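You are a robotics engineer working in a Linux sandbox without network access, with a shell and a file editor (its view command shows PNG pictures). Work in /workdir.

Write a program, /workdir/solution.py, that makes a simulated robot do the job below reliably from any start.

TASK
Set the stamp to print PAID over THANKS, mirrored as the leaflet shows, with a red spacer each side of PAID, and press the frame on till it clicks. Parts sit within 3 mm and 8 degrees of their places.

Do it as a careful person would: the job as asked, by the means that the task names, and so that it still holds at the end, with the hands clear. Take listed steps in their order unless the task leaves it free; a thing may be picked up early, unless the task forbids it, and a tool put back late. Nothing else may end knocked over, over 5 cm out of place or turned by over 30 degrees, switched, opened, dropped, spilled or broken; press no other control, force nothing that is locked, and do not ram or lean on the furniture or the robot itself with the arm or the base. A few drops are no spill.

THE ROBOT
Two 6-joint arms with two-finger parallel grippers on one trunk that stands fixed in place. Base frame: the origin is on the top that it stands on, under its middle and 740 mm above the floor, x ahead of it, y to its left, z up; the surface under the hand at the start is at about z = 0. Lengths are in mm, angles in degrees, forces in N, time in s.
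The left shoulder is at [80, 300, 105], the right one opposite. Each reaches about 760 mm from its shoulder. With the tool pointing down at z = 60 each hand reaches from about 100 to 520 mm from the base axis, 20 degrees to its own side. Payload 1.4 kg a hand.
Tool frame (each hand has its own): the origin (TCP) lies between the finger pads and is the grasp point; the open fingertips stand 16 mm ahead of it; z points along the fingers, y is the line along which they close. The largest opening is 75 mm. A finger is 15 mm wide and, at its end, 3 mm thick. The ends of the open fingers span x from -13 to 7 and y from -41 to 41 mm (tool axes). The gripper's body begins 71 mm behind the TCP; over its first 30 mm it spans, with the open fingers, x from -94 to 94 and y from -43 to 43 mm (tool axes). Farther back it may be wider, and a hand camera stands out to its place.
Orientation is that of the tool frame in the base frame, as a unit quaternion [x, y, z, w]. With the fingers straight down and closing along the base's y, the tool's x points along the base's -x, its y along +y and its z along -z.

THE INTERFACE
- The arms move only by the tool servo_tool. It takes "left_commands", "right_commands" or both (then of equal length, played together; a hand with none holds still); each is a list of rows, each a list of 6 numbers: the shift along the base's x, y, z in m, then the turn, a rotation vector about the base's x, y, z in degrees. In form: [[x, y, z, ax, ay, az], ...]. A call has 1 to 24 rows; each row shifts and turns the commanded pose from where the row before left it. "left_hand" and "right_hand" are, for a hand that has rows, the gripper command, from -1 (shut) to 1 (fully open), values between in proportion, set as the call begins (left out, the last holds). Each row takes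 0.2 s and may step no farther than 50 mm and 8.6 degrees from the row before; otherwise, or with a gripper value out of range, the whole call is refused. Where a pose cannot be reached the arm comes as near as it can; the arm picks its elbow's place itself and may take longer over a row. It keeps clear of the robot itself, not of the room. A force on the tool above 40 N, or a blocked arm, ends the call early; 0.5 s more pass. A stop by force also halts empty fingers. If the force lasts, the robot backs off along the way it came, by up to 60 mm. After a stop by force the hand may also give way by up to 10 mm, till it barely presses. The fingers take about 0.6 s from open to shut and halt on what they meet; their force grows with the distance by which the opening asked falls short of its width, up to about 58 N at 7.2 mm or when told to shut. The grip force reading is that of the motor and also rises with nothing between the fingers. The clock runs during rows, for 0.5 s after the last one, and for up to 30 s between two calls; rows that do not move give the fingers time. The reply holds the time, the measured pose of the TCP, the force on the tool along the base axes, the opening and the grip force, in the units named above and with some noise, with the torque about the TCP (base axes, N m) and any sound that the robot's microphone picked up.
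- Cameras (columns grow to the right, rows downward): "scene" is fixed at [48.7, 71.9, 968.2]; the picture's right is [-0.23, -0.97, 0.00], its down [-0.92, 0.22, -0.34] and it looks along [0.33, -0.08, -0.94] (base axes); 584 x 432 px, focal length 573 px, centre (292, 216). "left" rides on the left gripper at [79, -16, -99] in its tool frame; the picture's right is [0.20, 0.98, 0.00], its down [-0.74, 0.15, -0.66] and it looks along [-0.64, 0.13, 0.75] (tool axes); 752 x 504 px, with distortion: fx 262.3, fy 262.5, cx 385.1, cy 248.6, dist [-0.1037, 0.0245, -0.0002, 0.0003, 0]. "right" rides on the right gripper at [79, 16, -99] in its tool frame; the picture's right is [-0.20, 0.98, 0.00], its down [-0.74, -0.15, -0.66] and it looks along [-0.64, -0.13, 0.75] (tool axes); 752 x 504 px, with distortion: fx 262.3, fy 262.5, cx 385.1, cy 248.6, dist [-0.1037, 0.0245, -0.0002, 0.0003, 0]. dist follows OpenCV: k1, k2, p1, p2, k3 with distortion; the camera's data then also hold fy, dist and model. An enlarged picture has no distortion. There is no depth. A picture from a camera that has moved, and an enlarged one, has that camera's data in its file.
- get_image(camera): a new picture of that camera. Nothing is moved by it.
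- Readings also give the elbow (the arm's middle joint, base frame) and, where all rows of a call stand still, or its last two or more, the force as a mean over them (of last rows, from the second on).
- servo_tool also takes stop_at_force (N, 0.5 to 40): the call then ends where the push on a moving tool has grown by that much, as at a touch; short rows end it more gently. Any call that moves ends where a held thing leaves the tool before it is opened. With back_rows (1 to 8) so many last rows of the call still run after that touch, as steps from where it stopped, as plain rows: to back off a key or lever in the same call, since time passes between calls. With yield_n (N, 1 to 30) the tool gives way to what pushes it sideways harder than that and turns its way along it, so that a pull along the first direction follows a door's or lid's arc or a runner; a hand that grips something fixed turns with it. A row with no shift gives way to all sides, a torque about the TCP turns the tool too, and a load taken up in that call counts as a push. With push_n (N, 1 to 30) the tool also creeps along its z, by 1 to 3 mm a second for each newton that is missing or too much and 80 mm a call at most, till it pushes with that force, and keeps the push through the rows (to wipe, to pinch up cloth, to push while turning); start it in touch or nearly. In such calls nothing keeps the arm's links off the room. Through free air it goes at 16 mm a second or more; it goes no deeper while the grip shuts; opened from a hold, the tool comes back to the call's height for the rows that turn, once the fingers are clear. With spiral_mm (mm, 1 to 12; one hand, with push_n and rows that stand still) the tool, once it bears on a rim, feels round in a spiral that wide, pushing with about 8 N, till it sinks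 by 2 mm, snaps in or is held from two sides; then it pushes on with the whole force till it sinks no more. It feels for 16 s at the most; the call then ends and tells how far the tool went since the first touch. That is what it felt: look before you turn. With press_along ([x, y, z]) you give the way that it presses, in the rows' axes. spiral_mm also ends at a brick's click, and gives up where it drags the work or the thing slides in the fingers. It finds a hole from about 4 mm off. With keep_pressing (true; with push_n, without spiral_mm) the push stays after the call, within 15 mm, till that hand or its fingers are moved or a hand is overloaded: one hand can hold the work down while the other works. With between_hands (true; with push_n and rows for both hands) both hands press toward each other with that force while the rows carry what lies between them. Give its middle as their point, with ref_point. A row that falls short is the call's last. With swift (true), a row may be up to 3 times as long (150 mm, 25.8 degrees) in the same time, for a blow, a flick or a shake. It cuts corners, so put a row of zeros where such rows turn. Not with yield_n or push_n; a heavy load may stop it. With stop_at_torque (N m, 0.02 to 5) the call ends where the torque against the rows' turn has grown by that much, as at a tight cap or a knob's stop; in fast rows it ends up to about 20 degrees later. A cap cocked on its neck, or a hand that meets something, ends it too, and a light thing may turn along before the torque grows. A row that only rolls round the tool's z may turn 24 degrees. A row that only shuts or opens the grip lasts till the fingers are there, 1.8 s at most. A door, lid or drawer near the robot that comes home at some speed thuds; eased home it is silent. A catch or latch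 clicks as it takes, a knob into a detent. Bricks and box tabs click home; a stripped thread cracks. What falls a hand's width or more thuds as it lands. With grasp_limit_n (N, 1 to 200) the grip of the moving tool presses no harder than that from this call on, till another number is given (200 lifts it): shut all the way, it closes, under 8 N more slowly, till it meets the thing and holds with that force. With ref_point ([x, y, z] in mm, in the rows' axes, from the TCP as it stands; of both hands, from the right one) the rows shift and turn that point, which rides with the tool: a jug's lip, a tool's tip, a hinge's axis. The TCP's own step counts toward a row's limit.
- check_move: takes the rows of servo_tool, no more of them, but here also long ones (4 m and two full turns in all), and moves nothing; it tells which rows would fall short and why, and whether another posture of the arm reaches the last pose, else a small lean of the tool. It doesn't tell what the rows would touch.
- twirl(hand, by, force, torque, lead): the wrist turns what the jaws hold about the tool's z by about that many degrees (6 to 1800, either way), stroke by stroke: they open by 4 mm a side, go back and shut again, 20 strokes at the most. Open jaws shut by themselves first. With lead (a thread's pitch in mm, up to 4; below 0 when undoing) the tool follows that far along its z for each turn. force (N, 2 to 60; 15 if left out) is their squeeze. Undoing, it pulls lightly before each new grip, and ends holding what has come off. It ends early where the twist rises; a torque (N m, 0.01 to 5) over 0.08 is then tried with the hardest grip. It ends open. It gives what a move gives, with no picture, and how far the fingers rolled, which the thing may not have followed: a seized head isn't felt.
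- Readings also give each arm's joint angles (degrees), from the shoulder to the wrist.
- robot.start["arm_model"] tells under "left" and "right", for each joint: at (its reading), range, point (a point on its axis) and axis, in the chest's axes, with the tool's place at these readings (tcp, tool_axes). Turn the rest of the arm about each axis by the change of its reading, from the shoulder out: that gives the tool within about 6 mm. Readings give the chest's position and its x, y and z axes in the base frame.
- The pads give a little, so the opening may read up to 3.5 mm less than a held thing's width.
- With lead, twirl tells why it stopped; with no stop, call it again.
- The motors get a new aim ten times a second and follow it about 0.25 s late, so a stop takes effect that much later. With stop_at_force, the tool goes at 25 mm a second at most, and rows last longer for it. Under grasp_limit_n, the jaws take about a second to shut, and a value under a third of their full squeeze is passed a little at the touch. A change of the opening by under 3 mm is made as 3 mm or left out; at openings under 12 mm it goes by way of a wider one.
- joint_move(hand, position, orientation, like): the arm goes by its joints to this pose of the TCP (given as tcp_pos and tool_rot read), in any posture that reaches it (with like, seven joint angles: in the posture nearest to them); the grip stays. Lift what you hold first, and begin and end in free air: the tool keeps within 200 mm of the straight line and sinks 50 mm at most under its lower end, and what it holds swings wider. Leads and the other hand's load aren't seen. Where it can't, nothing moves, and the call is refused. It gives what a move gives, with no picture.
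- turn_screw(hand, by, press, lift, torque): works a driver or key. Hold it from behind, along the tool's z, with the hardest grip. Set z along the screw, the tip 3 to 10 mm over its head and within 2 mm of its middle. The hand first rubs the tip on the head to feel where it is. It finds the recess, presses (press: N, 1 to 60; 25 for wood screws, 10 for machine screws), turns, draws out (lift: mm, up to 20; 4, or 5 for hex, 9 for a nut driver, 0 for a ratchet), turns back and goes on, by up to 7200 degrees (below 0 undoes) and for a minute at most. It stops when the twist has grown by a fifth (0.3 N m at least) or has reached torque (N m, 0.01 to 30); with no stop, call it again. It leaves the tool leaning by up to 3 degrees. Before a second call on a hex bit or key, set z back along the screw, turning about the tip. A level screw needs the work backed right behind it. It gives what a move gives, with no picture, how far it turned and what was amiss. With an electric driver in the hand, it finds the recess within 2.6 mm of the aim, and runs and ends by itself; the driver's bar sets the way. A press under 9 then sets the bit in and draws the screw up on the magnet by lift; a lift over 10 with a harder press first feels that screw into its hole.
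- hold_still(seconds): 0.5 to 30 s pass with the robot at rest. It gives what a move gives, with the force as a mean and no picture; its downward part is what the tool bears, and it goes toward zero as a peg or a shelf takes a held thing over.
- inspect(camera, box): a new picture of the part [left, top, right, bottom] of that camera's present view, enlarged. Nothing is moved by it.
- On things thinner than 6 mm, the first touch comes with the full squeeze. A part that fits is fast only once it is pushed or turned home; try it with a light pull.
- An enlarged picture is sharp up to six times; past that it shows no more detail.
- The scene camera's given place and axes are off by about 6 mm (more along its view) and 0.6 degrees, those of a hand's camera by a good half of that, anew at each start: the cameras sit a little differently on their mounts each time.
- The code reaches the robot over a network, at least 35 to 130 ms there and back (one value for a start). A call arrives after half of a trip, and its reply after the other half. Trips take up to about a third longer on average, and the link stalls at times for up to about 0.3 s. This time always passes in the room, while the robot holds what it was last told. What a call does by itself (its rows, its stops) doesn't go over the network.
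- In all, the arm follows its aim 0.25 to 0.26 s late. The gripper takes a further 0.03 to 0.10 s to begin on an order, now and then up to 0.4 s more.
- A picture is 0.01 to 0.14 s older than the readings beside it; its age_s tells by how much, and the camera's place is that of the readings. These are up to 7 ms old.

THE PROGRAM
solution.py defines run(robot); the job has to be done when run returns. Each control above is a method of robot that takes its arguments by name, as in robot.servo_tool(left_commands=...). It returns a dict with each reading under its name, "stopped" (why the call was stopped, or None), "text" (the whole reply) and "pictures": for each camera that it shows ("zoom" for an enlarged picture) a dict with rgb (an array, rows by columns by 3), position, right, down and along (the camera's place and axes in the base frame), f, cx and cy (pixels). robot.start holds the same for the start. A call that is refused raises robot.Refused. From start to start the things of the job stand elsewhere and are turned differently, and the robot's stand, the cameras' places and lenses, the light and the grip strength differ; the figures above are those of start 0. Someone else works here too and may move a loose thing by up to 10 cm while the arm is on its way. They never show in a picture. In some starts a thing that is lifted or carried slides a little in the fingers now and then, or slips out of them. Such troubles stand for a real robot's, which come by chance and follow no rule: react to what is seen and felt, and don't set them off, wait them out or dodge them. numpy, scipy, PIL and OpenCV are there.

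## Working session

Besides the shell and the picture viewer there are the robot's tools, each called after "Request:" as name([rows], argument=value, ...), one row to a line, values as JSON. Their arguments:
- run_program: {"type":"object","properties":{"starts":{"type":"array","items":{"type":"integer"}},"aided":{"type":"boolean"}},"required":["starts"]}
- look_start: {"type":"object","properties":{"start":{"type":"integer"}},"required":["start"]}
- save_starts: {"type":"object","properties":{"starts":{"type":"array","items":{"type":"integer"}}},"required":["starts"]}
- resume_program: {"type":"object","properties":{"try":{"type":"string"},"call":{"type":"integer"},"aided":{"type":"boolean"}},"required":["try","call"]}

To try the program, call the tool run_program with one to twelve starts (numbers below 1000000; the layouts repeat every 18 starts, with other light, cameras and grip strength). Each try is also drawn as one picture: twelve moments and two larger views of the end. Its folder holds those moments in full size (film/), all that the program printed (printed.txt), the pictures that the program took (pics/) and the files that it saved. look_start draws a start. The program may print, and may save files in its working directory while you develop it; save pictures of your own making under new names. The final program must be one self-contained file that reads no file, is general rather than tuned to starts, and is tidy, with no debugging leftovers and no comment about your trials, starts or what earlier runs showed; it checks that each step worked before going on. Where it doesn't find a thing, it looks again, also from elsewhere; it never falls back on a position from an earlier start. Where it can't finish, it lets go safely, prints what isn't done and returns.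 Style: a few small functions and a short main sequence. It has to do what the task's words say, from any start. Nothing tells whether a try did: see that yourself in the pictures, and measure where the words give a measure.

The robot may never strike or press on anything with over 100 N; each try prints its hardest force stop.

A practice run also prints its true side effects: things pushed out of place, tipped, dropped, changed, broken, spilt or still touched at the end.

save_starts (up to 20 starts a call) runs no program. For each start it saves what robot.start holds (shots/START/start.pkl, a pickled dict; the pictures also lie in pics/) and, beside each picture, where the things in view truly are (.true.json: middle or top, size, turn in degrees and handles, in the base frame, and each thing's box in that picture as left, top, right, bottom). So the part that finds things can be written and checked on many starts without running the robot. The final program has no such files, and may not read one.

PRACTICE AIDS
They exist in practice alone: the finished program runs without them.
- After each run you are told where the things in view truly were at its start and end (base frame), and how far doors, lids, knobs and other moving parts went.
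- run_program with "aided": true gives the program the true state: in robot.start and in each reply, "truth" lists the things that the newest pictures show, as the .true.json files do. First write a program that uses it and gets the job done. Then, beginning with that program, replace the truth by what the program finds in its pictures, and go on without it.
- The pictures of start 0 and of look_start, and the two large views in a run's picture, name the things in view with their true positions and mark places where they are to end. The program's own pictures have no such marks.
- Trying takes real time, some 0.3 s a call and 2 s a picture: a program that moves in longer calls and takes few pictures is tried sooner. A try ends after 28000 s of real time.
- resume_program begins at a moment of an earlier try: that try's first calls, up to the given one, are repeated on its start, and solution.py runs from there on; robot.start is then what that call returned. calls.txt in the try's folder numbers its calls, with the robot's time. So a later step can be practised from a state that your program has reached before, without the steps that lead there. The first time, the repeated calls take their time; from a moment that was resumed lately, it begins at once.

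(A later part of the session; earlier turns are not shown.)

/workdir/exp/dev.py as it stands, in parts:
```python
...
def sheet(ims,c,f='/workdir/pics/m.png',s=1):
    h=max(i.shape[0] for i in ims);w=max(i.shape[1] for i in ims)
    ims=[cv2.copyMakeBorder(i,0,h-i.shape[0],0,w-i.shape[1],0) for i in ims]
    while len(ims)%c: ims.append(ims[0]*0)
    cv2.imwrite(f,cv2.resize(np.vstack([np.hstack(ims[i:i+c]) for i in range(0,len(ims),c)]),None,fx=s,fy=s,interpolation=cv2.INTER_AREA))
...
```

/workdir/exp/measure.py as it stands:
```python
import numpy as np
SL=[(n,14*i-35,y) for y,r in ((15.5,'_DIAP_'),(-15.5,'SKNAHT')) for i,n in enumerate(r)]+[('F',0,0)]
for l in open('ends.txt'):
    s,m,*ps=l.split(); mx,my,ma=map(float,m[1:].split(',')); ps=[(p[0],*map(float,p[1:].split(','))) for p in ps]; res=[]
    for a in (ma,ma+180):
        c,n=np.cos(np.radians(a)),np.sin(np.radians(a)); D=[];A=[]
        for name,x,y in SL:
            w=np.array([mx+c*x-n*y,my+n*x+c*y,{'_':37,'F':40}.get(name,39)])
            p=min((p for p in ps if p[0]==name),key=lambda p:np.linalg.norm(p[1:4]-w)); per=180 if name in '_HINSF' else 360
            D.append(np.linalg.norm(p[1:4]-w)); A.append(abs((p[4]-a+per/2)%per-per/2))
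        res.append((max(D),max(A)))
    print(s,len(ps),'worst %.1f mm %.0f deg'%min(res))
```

View /workdir/pics/m.png

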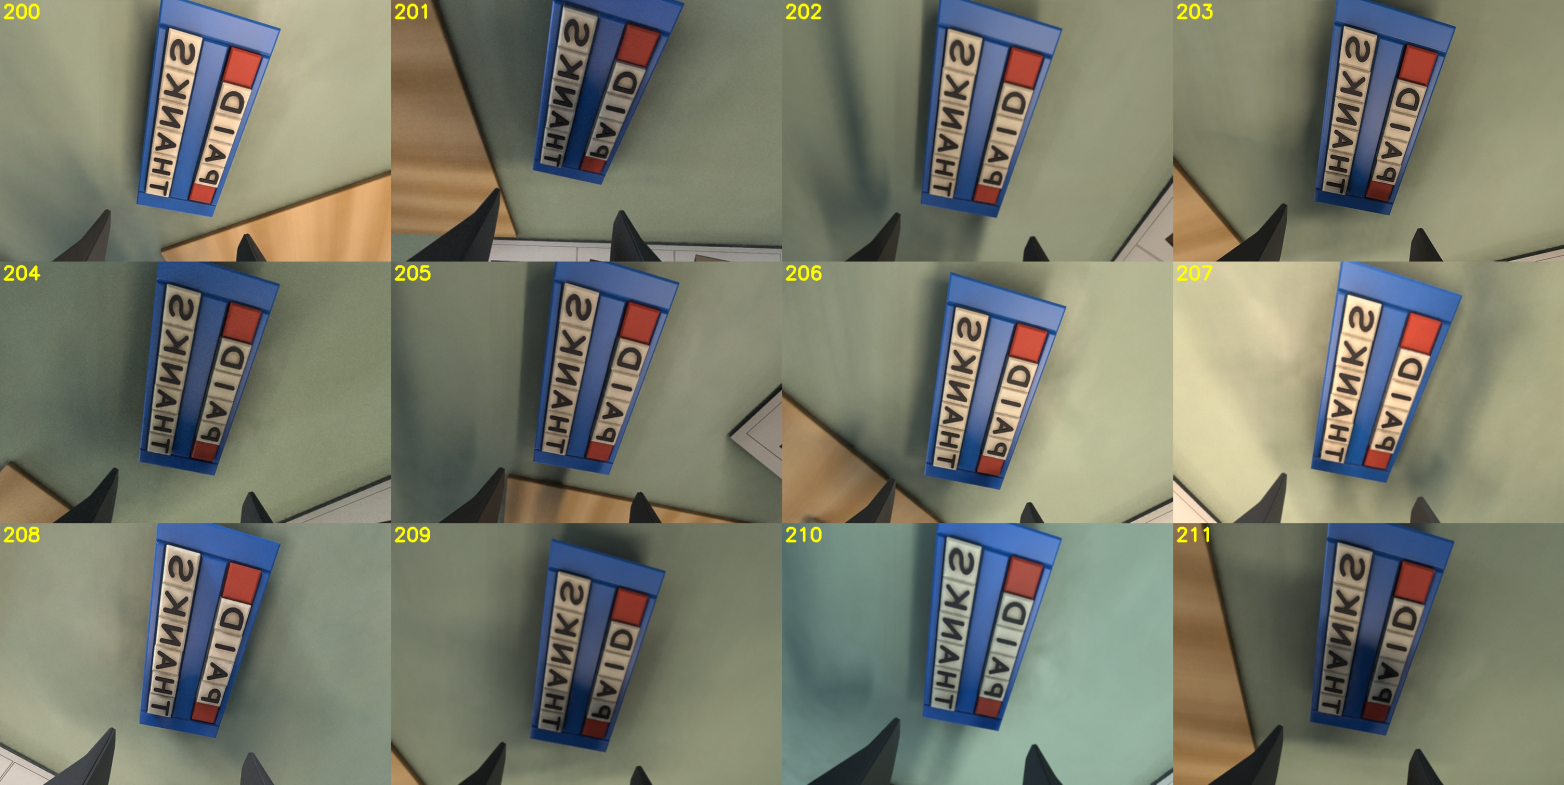

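Request:
run_program(starts=[212,213,214,215,216,217])

```text
start 212: the program ran to its end; ended at 1494 s after 1390 calls; force stops 0; side effects: none; picture: runs/033_start212/film.png
truly, at the start (base frame, mm): stamp mount middle [208.0, 153.0, 18.0], turned 149.0 degrees; blank spacer middle [322.0, -192.0, 19.0], turned -159.0 degrees; letter p block middle [425.0, 52.0, 7.0], turned -164.0 degrees; letter a block middle [283.0, -221.0, 21.0], turned -100.0 degrees; letter i block middle [116.0, -187.0, 13.0], turned 136.0 degrees; letter d block middle [184.0, -166.0, 21.0], turned 76.0 degrees; blank spacer middle [281.0, -126.0, 19.0], turned 109.0 degrees; letter t block middle [129.0, -67.0, 13.0], turned 87.0 degrees; letter h block middle [338.0, -64.0, 21.0], turned -75.0 degrees; letter a block middle [376.0, -221.0, 21.0], turned 111.0 degrees; letter n block middle [446.0, -191.0, 21.0], turned 29.0 degrees; letter k block middle [411.0, -243.0, 7.0], turned -14.0 degrees; letter s block middle [79.0, -69.0, 13.0], turned 1.0 degrees; type frame middle [408.0, -71.0, 13.0], turned -67.0 degrees; stamp leaflet middle [580.0, 193.0, 133.0], turned -89.0 degrees; letter l block middle [315.0, -128.0, 21.0], turned 176.0 degrees
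truly, at the end (base frame, mm): stamp mount middle [208.0, 153.0, 18.0], turned 149.0 degrees; blank spacer middle [245.0, 148.0, 37.0], turned -31.0 degrees; letter p block middle [233.0, 155.0, 39.0], turned -31.0 degrees; letter a block middle [221.0, 163.0, 39.0], turned -31.0 degrees; letter i block middle [209.0, 170.0, 39.0], turned 149.0 degrees; letter d block middle [197.0, 177.0, 39.0], turned -31.0 degrees; blank spacer middle [185.0, 184.0, 37.0], turned 149.0 degrees; letter t block middle [229.0, 122.0, 39.0], turned -31.0 degrees; letter h block middle [217.0, 129.0, 39.0], turned -31.0 degrees; letter a block middle [205.0, 136.0, 39.0], turned -31.0 degrees; letter n block middle [193.0, 143.0, 39.0], turned 149.0 degrees; letter k block middle [181.0, 151.0, 39.0], turned -31.0 degrees; letter s block middle [169.0, 158.0, 39.0], turned -31.0 degrees; type frame middle [208.0, 153.0, 40.0], turned 149.0 degrees; letter l block middle [315.0, -128.0, 21.0], turned 175.0 degrees; type board middle [320.0, -100.0, 4.0], turned -90.0 degrees
Done: the blocks are in and the frame has clicked.

start 213: the program ran to its end; ended at 1423 s after 1377 calls; force stops 0; side effects: none; picture: runs/033_start213/film.png
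truly, at the start (base frame, mm): stamp mount middle [346.0, 146.0, 18.0], turned -14.0 degrees; blank spacer middle [460.0, 16.0, 19.0], turned -116.0 degrees; letter p block middle [383.0, 51.0, 7.0], turned 90.0 degrees; letter a block middle [310.0, -13.0, 21.0], turned 16.0 degrees; letter i block middle [303.0, -246.0, 13.0], turned -62.0 degrees; letter d block middle [40.0, -162.0, 13.0], turned 15.0 degrees; blank spacer middle [326.0, -137.0, 19.0], turned 15.0 degrees; letter t block middle [193.0, -27.0, 7.0], turned -2.0 degrees; letter h block middle [464.0, -67.0, 21.0], turned -40.0 degrees; letter a block middle [424.0, -221.0, 21.0], turned 32.0 degrees; letter n block middle [428.0, -23.0, 21.0], turned 112.0 degrees; letter k block middle [232.0, 21.0, 21.0], turned 8.0 degrees; letter s block middle [158.0, -13.0, 13.0], turned -37.0 degrees; type frame middle [509.0, -154.0, 13.0], turned -127.0 degrees; letter l block middle [365.0, -128.0, 21.0], turned 176.0 degrees; stamp leaflet middle [627.0, 285.0, 133.0], turned -90.0 degrees
truly, at the end (base frame, mm): stamp mount middle [346.0, 146.0, 18.0], turned -14.0 degrees; blank spacer middle [315.0, 169.0, 37.0], turned 166.0 degrees; letter p block middle [369.0, 156.0, 39.0], turned -14.0 degrees; letter a block middle [356.0, 159.0, 39.0], turned -14.0 degrees; letter i block middle [342.0, 162.0, 39.0], turned -14.0 degrees; letter d block middle [328.0, 166.0, 39.0], turned -14.0 degrees; blank spacer middle [383.0, 152.0, 37.0], turned 166.0 degrees; letter t block middle [375.0, 122.0, 39.0], turned -14.0 degrees; letter h block middle [362.0, 126.0, 39.0], turned -14.0 degrees; letter a block middle [348.0, 129.0, 39.0], turned -14.0 degrees; letter n block middle [335.0, 133.0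, 39.0], turned -14.0 degrees; letter k block middle [321.0, 136.0, 39.0], turned -14.0 degrees; letter s block middle [307.0, 140.0, 39.0], turned -14.0 degrees; type frame middle [346.0, 146.0, 40.0], turned -15.0 degrees; letter l block middle [365.0, -128.0, 21.0], turned 176.0 degrees; type board middle [370.0, -100.0, 4.0], turned -90.0 degrees
Done: the blocks are in and the frame has clicked.

start 214: the program ran to its end; ended at 1431 s after 1433 calls; force stops 0; side effects: none; picture: runs/033_start214/film.png
truly, at the start (base frame, mm): stamp mount middle [352.0, 128.0, 18.0], turned 49.0 degrees; blank spacer middle [407.0, -71.0, 19.0], turned 170.0 degrees; letter p block middle [473.0, 15.0, 21.0], turned -56.0 degrees; letter a block middle [434.0, -29.0, 21.0], turned 39.0 degrees; letter i block middle [198.0, -214.0, 7.0], turned 94.0 degrees; letter d block middle [251.0, -144.0, 21.0], turned 169.0 degrees; blank spacer middle [360.0, 45.0, 7.0], turned -107.0 degrees; letter t block middle [295.0, -217.0, 21.0], turned -97.0 degrees; letter h block middle [507.0, -209.0, 21.0], turned 47.0 degrees; letter a block middle [344.0, -65.0, 21.0], turned 136.0 degrees; letter n block middle [414.0, -126.0, 21.0], turned 51.0 degrees; letter k block middle [326.0, -201.0, 21.0], turned 84.0 degrees; letter s block middle [154.0, -228.0, 13.0], turned 109.0 degrees; type frame middle [510.0, -127.0, 13.0], turned 134.0 degrees; letter l block middle [365.0, -128.0, 21.0], turned 176.0 degrees; stamp leaflet middle [625.0, 253.0, 133.0], turned -89.0 degrees
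truly, at the end (base frame, mm): stamp mount middle [352.0, 128.0, 18.0], turned 49.0 degrees; blank spacer middle [316.0, 111.0, 37.0], turned 49.0 degrees; letter p block middle [353.0, 153.0, 39.0], turned 49.0 degrees; letter a block middle [367.0, 122.0, 39.0], turned 49.0 degrees; letter i block middle [335.0, 132.0, 39.0], turned 49.0 degrees; letter d block middle [325.0, 122.0, 39.0], turned 49.0 degrees; blank spacer middle [363.0, 164.0, 37.0], turned -131.0 degrees; letter t block middle [386.0, 143.0, 39.0], turned 49.0 degrees; letter h block middle [376.0, 133.0, 39.0], turned -131.0 degrees; letter a block middle [344.0, 143.0, 39.0], turned 49.0 degrees; letter n block middle [358.0, 112.0, 39.0], turned -131.0 degrees; letter k block middle [349.0, 101.0, 39.0], turned 49.0 degrees; letter s block middle [339.0, 91.0, 39.0], turned -131.0 degrees; type frame middle [352.0, 128.0, 40.0], turned -131.0 degrees; letter l block middle [365.0, -128.0, 21.0], turned 176.0 degrees; type board middle [370.0, -100.0, 4.0], turned -90.0 degrees
Done: the blocks are in and the frame has clicked.

start 215: the program ran to its end; ended at 1668 s after 1541 calls; force stops 0; side effects: none; picture: runs/033_start215/film.png
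truly, at the start (base frame, mm): stamp mount middle [348.0, 37.0, 18.0], turned 5.0 degrees; blank spacer middle [396.0, -309.0, 19.0], turned 48.0 degrees; letter p block middle [433.0, -121.0, 21.0], turned -135.0 degrees; letter a block middle [497.0, -107.0, 21.0], turned 54.0 degrees; letter i block middle [285.0, -135.0, 21.0], turned -45.0 degrees; letter d block middle [120.0, -172.0, 13.0], turned 105.0 degrees; blank spacer middle [340.0, -54.0, 7.0], turned 7.0 degrees; letter t block middle [44.0, -113.0, 13.0], turned -37.0 degrees; letter h block middle [453.0, -76.0, 21.0], turned 106.0 degrees; letter a block middle [511.0, -324.0, 21.0], turned -22.0 degrees; letter n block middle [365.0, -98.0, 21.0], turned 53.0 degrees; letter k block middle [452.0, -344.0, 7.0], turned 22.0 degrees; letter s block middle [224.0, -86.0, 21.0], turned 119.0 degrees; type frame middle [513.0, -224.0, 13.0], turned 65.0 degrees; letter l block middle [365.0, -228.0, 21.0], turned 176.0 degrees; type board middle [370.0, -200.0, 4.0], turned -90.0 degrees
truly, at the end (base frame, mm): stamp mount middle [348.0, 37.0, 18.0], turned 4.0 degrees; blank spacer middle [311.0, 50.0, 37.0], turned -176.0 degrees; letter p block middle [367.0, 54.0, 39.0], turned 4.0 degrees; letter a block middle [353.0, 53.0, 39.0], turned 4.0 degrees; letter i block middle [339.0, 52.0, 39.0], turned 4.0 degrees; letter d block middle [325.0, 51.0, 39.0], turned 4.0 degrees; blank spacer middle [381.0, 55.0, 37.0], turned 4.0 degrees; letter t block middle [383.0, 24.0, 39.0], turned 4.0 degrees; letter h block middle [369.0, 23.0, 39.0], turned -176.0 degrees; letter a block middle [355.0, 22.0, 39.0], turned 4.0 degrees; letter n block middle [341.0, 21.0, 39.0], turned -176.0 degrees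; letter k block middle [327.0, 20.0, 39.0], turned 4.0 degrees; letter s block middle [313.0, 19.0, 39.0], turned -176.0 degrees; type frame middle [348.0, 37.0, 40.0], turned -176.0 degrees; letter l block middle [365.0, -232.0, 21.0], turned 176.0 degrees; letter e block middle [309.0, -176.0, 21.0], turned -91.0 degrees
Done: the blocks are in and the frame has clicked.

start 216: the program ran to its end; ended at 1389 s after 1355 calls; force stops 0; side effects: none; picture: runs/033_start216/film.png
truly, at the start (base frame, mm): stamp mount middle [336.0, 84.0, 18.0], turned -28.0 degrees; blank spacer middle [388.0, 0.0, 7.0], turned -9.0 degrees; letter p block middle [489.0, 3.0, 7.0], turned -168.0 degrees; letter a block middle [477.0, -249.0, 21.0], turned -79.0 degrees; letter i block middle [263.0, -268.0, 21.0], turned 28.0 degrees; letter d block middle [88.0, -117.0, 13.0], turned 53.0 degrees; blank spacer middle [484.0, -65.0, 19.0], turned 79.0 degrees; letter t block middle [111.0, -45.0, 13.0], turned 151.0 degrees; letter h block middle [408.0, -270.0, 21.0], turned 86.0 degrees; letter a block middle [389.0, -59.0, 21.0], turned 76.0 degrees; letter n block middle [314.0, -183.0, 21.0], turned -108.0 degrees; letter k block middle [341.0, -99.0, 21.0], turned 35.0 degrees; letter s block middle [162.0, -233.0, 13.0], turned 100.0 degrees; type frame middle [454.0, -128.0, 13.0], turned 1.0 degrees; letter l block middle [365.0, -178.0, 21.0], turned 176.0 degrees; type board middle [370.0, -150.0, 4.0], turned -90.0 degrees
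truly, at the end (base frame, mm): stamp mount middle [336.0, 85.0, 18.0], turned -28.0 degrees; blank spacer middle [374.0, 82.0, 37.0], turned 152.0 degrees; letter p block middle [361.0, 89.0, 39.0], turned -28.0 degrees; letter a block middle [334.0, 68.0, 39.0], turned -28.0 degrees; letter i block middle [337.0, 102.0, 39.0], turned 152.0 degrees; letter d block middle [324.0, 109.0, 39.0], turned -28.0 degrees; blank spacer middle [312.0, 115.0, 37.0], turned 152.0 degrees; letter t block middle [359.0, 55.0, 39.0], turned -28.0 degrees; letter h block middle [347.0, 61.0, 39.0], turned 152.0 degrees; letter a block middle [349.0, 95.0, 39.0], turned -28.0 degrees; letter n block middle [322.0, 75.0, 39.0], turned -28.0 degrees; letter k block middle [310.0, 81.0, 39.0], turned -28.0 degrees; letter s block middle [297.0, 88.0, 39.0], turned 152.0 degrees; type frame middle [336.0, 85.0, 40.0], turned 152.0 degrees; letter l block middle [365.0, -179.0, 21.0], turned 176.0 degrees; letter e block middle [310.0, -123.0, 21.0], turned -91.0 degrees
Done: the blocks are in and the frame has clicked.

start 217: the program ran to its end; ended at 1607 s after 1395 calls; force stops 0; side effects: none; picture: runs/033_start217/film.png
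truly, at the start (base frame, mm): stamp mount middle [294.0, 54.0, 18.0], turned 47.0 degrees; blank spacer middle [322.0, -129.0, 19.0], turned 22.0 degrees; letter p block middle [413.0, -215.0, 21.0], turned 19.0 degrees; letter a block middle [360.0, -175.0, 21.0], turned -105.0 degrees; letter i block middle [241.0, -120.0, 21.0], turned -38.0 degrees; letter d block middle [283.0, -210.0, 21.0], turned 134.0 degrees; blank spacer middle [488.0, -97.0, 19.0], turned -72.0 degrees; letter t block middle [281.0, -353.0, 7.0], turned 172.0 degrees; letter h block middle [378.0, -321.0, 21.0], turned -179.0 degrees; letter a block middle [425.0, -326.0, 21.0], turned -176.0 degrees; letter n block middle [347.0, -52.0, 7.0], turned 64.0 degrees; letter k block middle [455.0, -121.0, 21.0], turned -56.0 degrees; letter s block middle [134.0, -217.0, 13.0], turned -6.0 degrees; type frame middle [498.0, -290.0, 13.0], turned 120.0 degrees; letter l block middle [360.0, -231.0, 21.0], turned 177.0 degrees; type board middle [365.0, -203.0, 4.0], turned -89.0 degrees
truly, at the end (base frame, mm): stamp mount middle [294.0, 54.0, 18.0], turned 47.0 degrees; blank spacer middle [330.0, 70.0, 37.0], turned 47.0 degrees; letter p block middle [292.0, 29.0, 39.0], turned -134.0 degrees; letter a block middle [301.0, 39.0, 39.0], turned -133.0 degrees; letter i block middle [311.0, 50.0, 39.0], turned -133.0 degrees; letter d block middle [321.0, 59.0, 39.0], turned -133.0 degrees; blank spacer middle [282.0, 19.0, 37.0], turned -134.0 degrees; letter t block middle [260.0, 40.0, 39.0], turned -133.0 degrees; letter h block middle [269.0, 50.0, 39.0], turned -133.0 degrees; letter a block middle [279.0, 60.0, 39.0], turned -133.0 degrees; letter n block middle [288.0, 71.0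, 39.0], turned -133.0 degrees; letter k block middle [298.0, 81.0, 39.0], turned -133.0 degrees; letter s block middle [308.0, 91.0, 39.0], turned 47.0 degrees; type frame middle [294.0, 54.0, 40.0], turned -133.0 degrees; letter l block middle [360.0, -232.0, 21.0], turned 177.0 degrees; letter e block middle [304.0, -177.0, 21.0], turned -90.0 degrees
Done: the blocks are in and the frame has clicked.
```

```bash
cd /workdir/exp; cat >> ends.txt <<'E'
212 M208,153,149 _245,148,37,-31 P233,155,39,-31 A221,163,39,-31 I209,170,39,149 D197,177,39,-31 _185,184,37,149 T229,122,39,-31 H217,129,39,-31 A205,136,39,-31 N193,143,39,149 K181,151,39,-31 S169,158,39,-31 F208,153,40,149
213 M346,146,-14 _315,169,37,166 P369,156,39,-14 A356,159,39,-14 I342,162,39,-14 D328,166,39,-14 _383,152,37,166 T375,122,39,-14 H362,126,39,-14 A348,129,39,-14 N335,133,39,-14 K321,136,39,-14 S307,140,39,-14 F346,146,40,-15
214 M352,128,49 _316,111,37,49 P353,153,39,49 A367,122,39,49 I335,132,39,49 D325,122,39,49 _363,164,37,-131 T386,143,39,49 H376,133,39,-131 A344,143,39,49 N358,112,39,-131 K349,101,39,49 S339,91,39,-131 F352,128,40,-131
215 M348,37,4 _311,50,37,-176 P367,54,39,4 A353,53,39,4 I339,52,39,4 D325,51,39,4 _381,55,37,4 T383,24,39,4 H369,23,39,-176 A355,22,39,4 N341,21,39,-176 K327,20,39,4 S313,19,39,-176 F348,37,40,-176
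216 M336,85,-28 _374,82,37,152 P361,89,39,-28 A334,68,39,-28 I337,102,39,152 D324,109,39,-28 _312,115,37,152 T359,55,39,-28 H347,61,39,152 A349,95,39,-28 N322,75,39,-28 K310,81,39,-28 S297,88,39,152 F336,85,40,152
217 M294,54,47 _330,70,37,47 P292,29,39,-134 A301,39,39,-133 I311,50,39,-133 D321,59,39,-133 _282,19,37,-134 T260,40,39,-133 H269,50,39,-133 A279,60,39,-133 N288,71,39,-133 K298,81,39,-133 S308,91,39,47 F294,54,40,-133
E
python measure.py | tail -6; python - <<'E'
from dev import *
ims=[]
for d in sorted(glob.glob('/workdir/runs/033_start*')):
    f=max(glob.glob(d+'/pics/*zoom*.png'),key=lambda f:int(f.split('/')[-1].split('_')[0])); im=cv2.imread(f); cv2.putText(im,d[-3:],(5,34),0,1.2,(0,255,255),3); ims.append(im)
sheet(ims,3,s=.55)
E
cd ..; for d in runs/033_start*; do cmp -s $d/solution.py solution.py && echo -n "same "; done; echo; grep -nE "debug|truth|pickle|open\(|print\(" solution.py; wc -l solution.py
```

```text
212 13 worst 1.1 mm 0 deg
213 13 worst 1.4 mm 1 deg
214 13 worst 1.8 mm 0 deg
215 13 worst 1.2 mm 0 deg
216 13 worst 0.9 mm 0 deg
217 13 worst 1.7 mm 1 deg
same same same same same same 
1507:        print("Done: the blocks are in and the frame has clicked.")
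1510:        print(f"Not done: {reason}. Still to go in: {missing or 'nothing'}.")
1511 solution.py
```

View /workdir/pics/m.png

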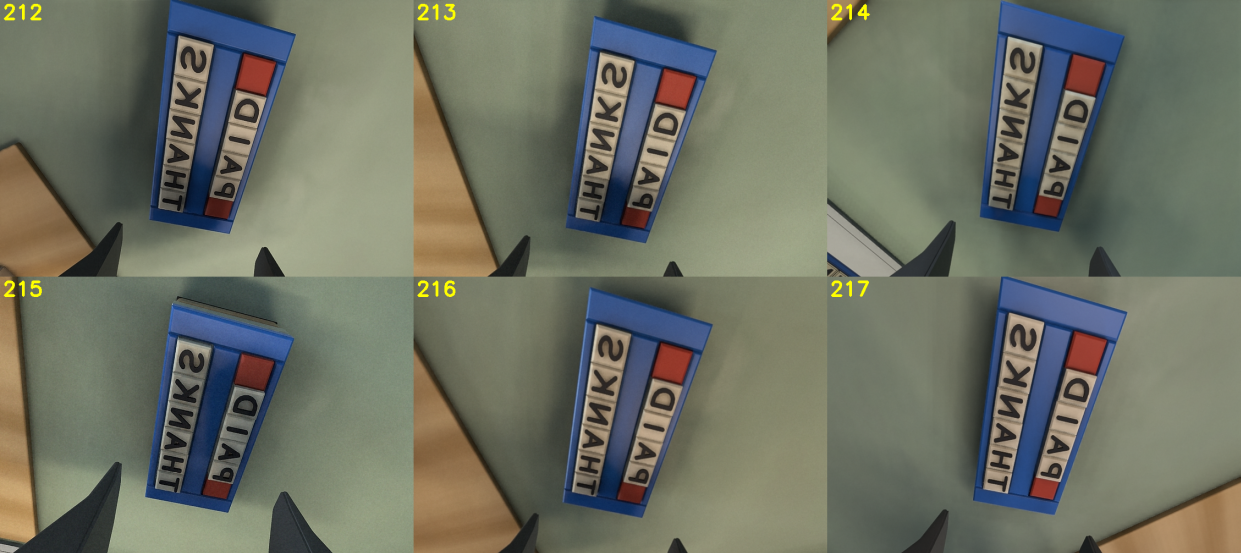

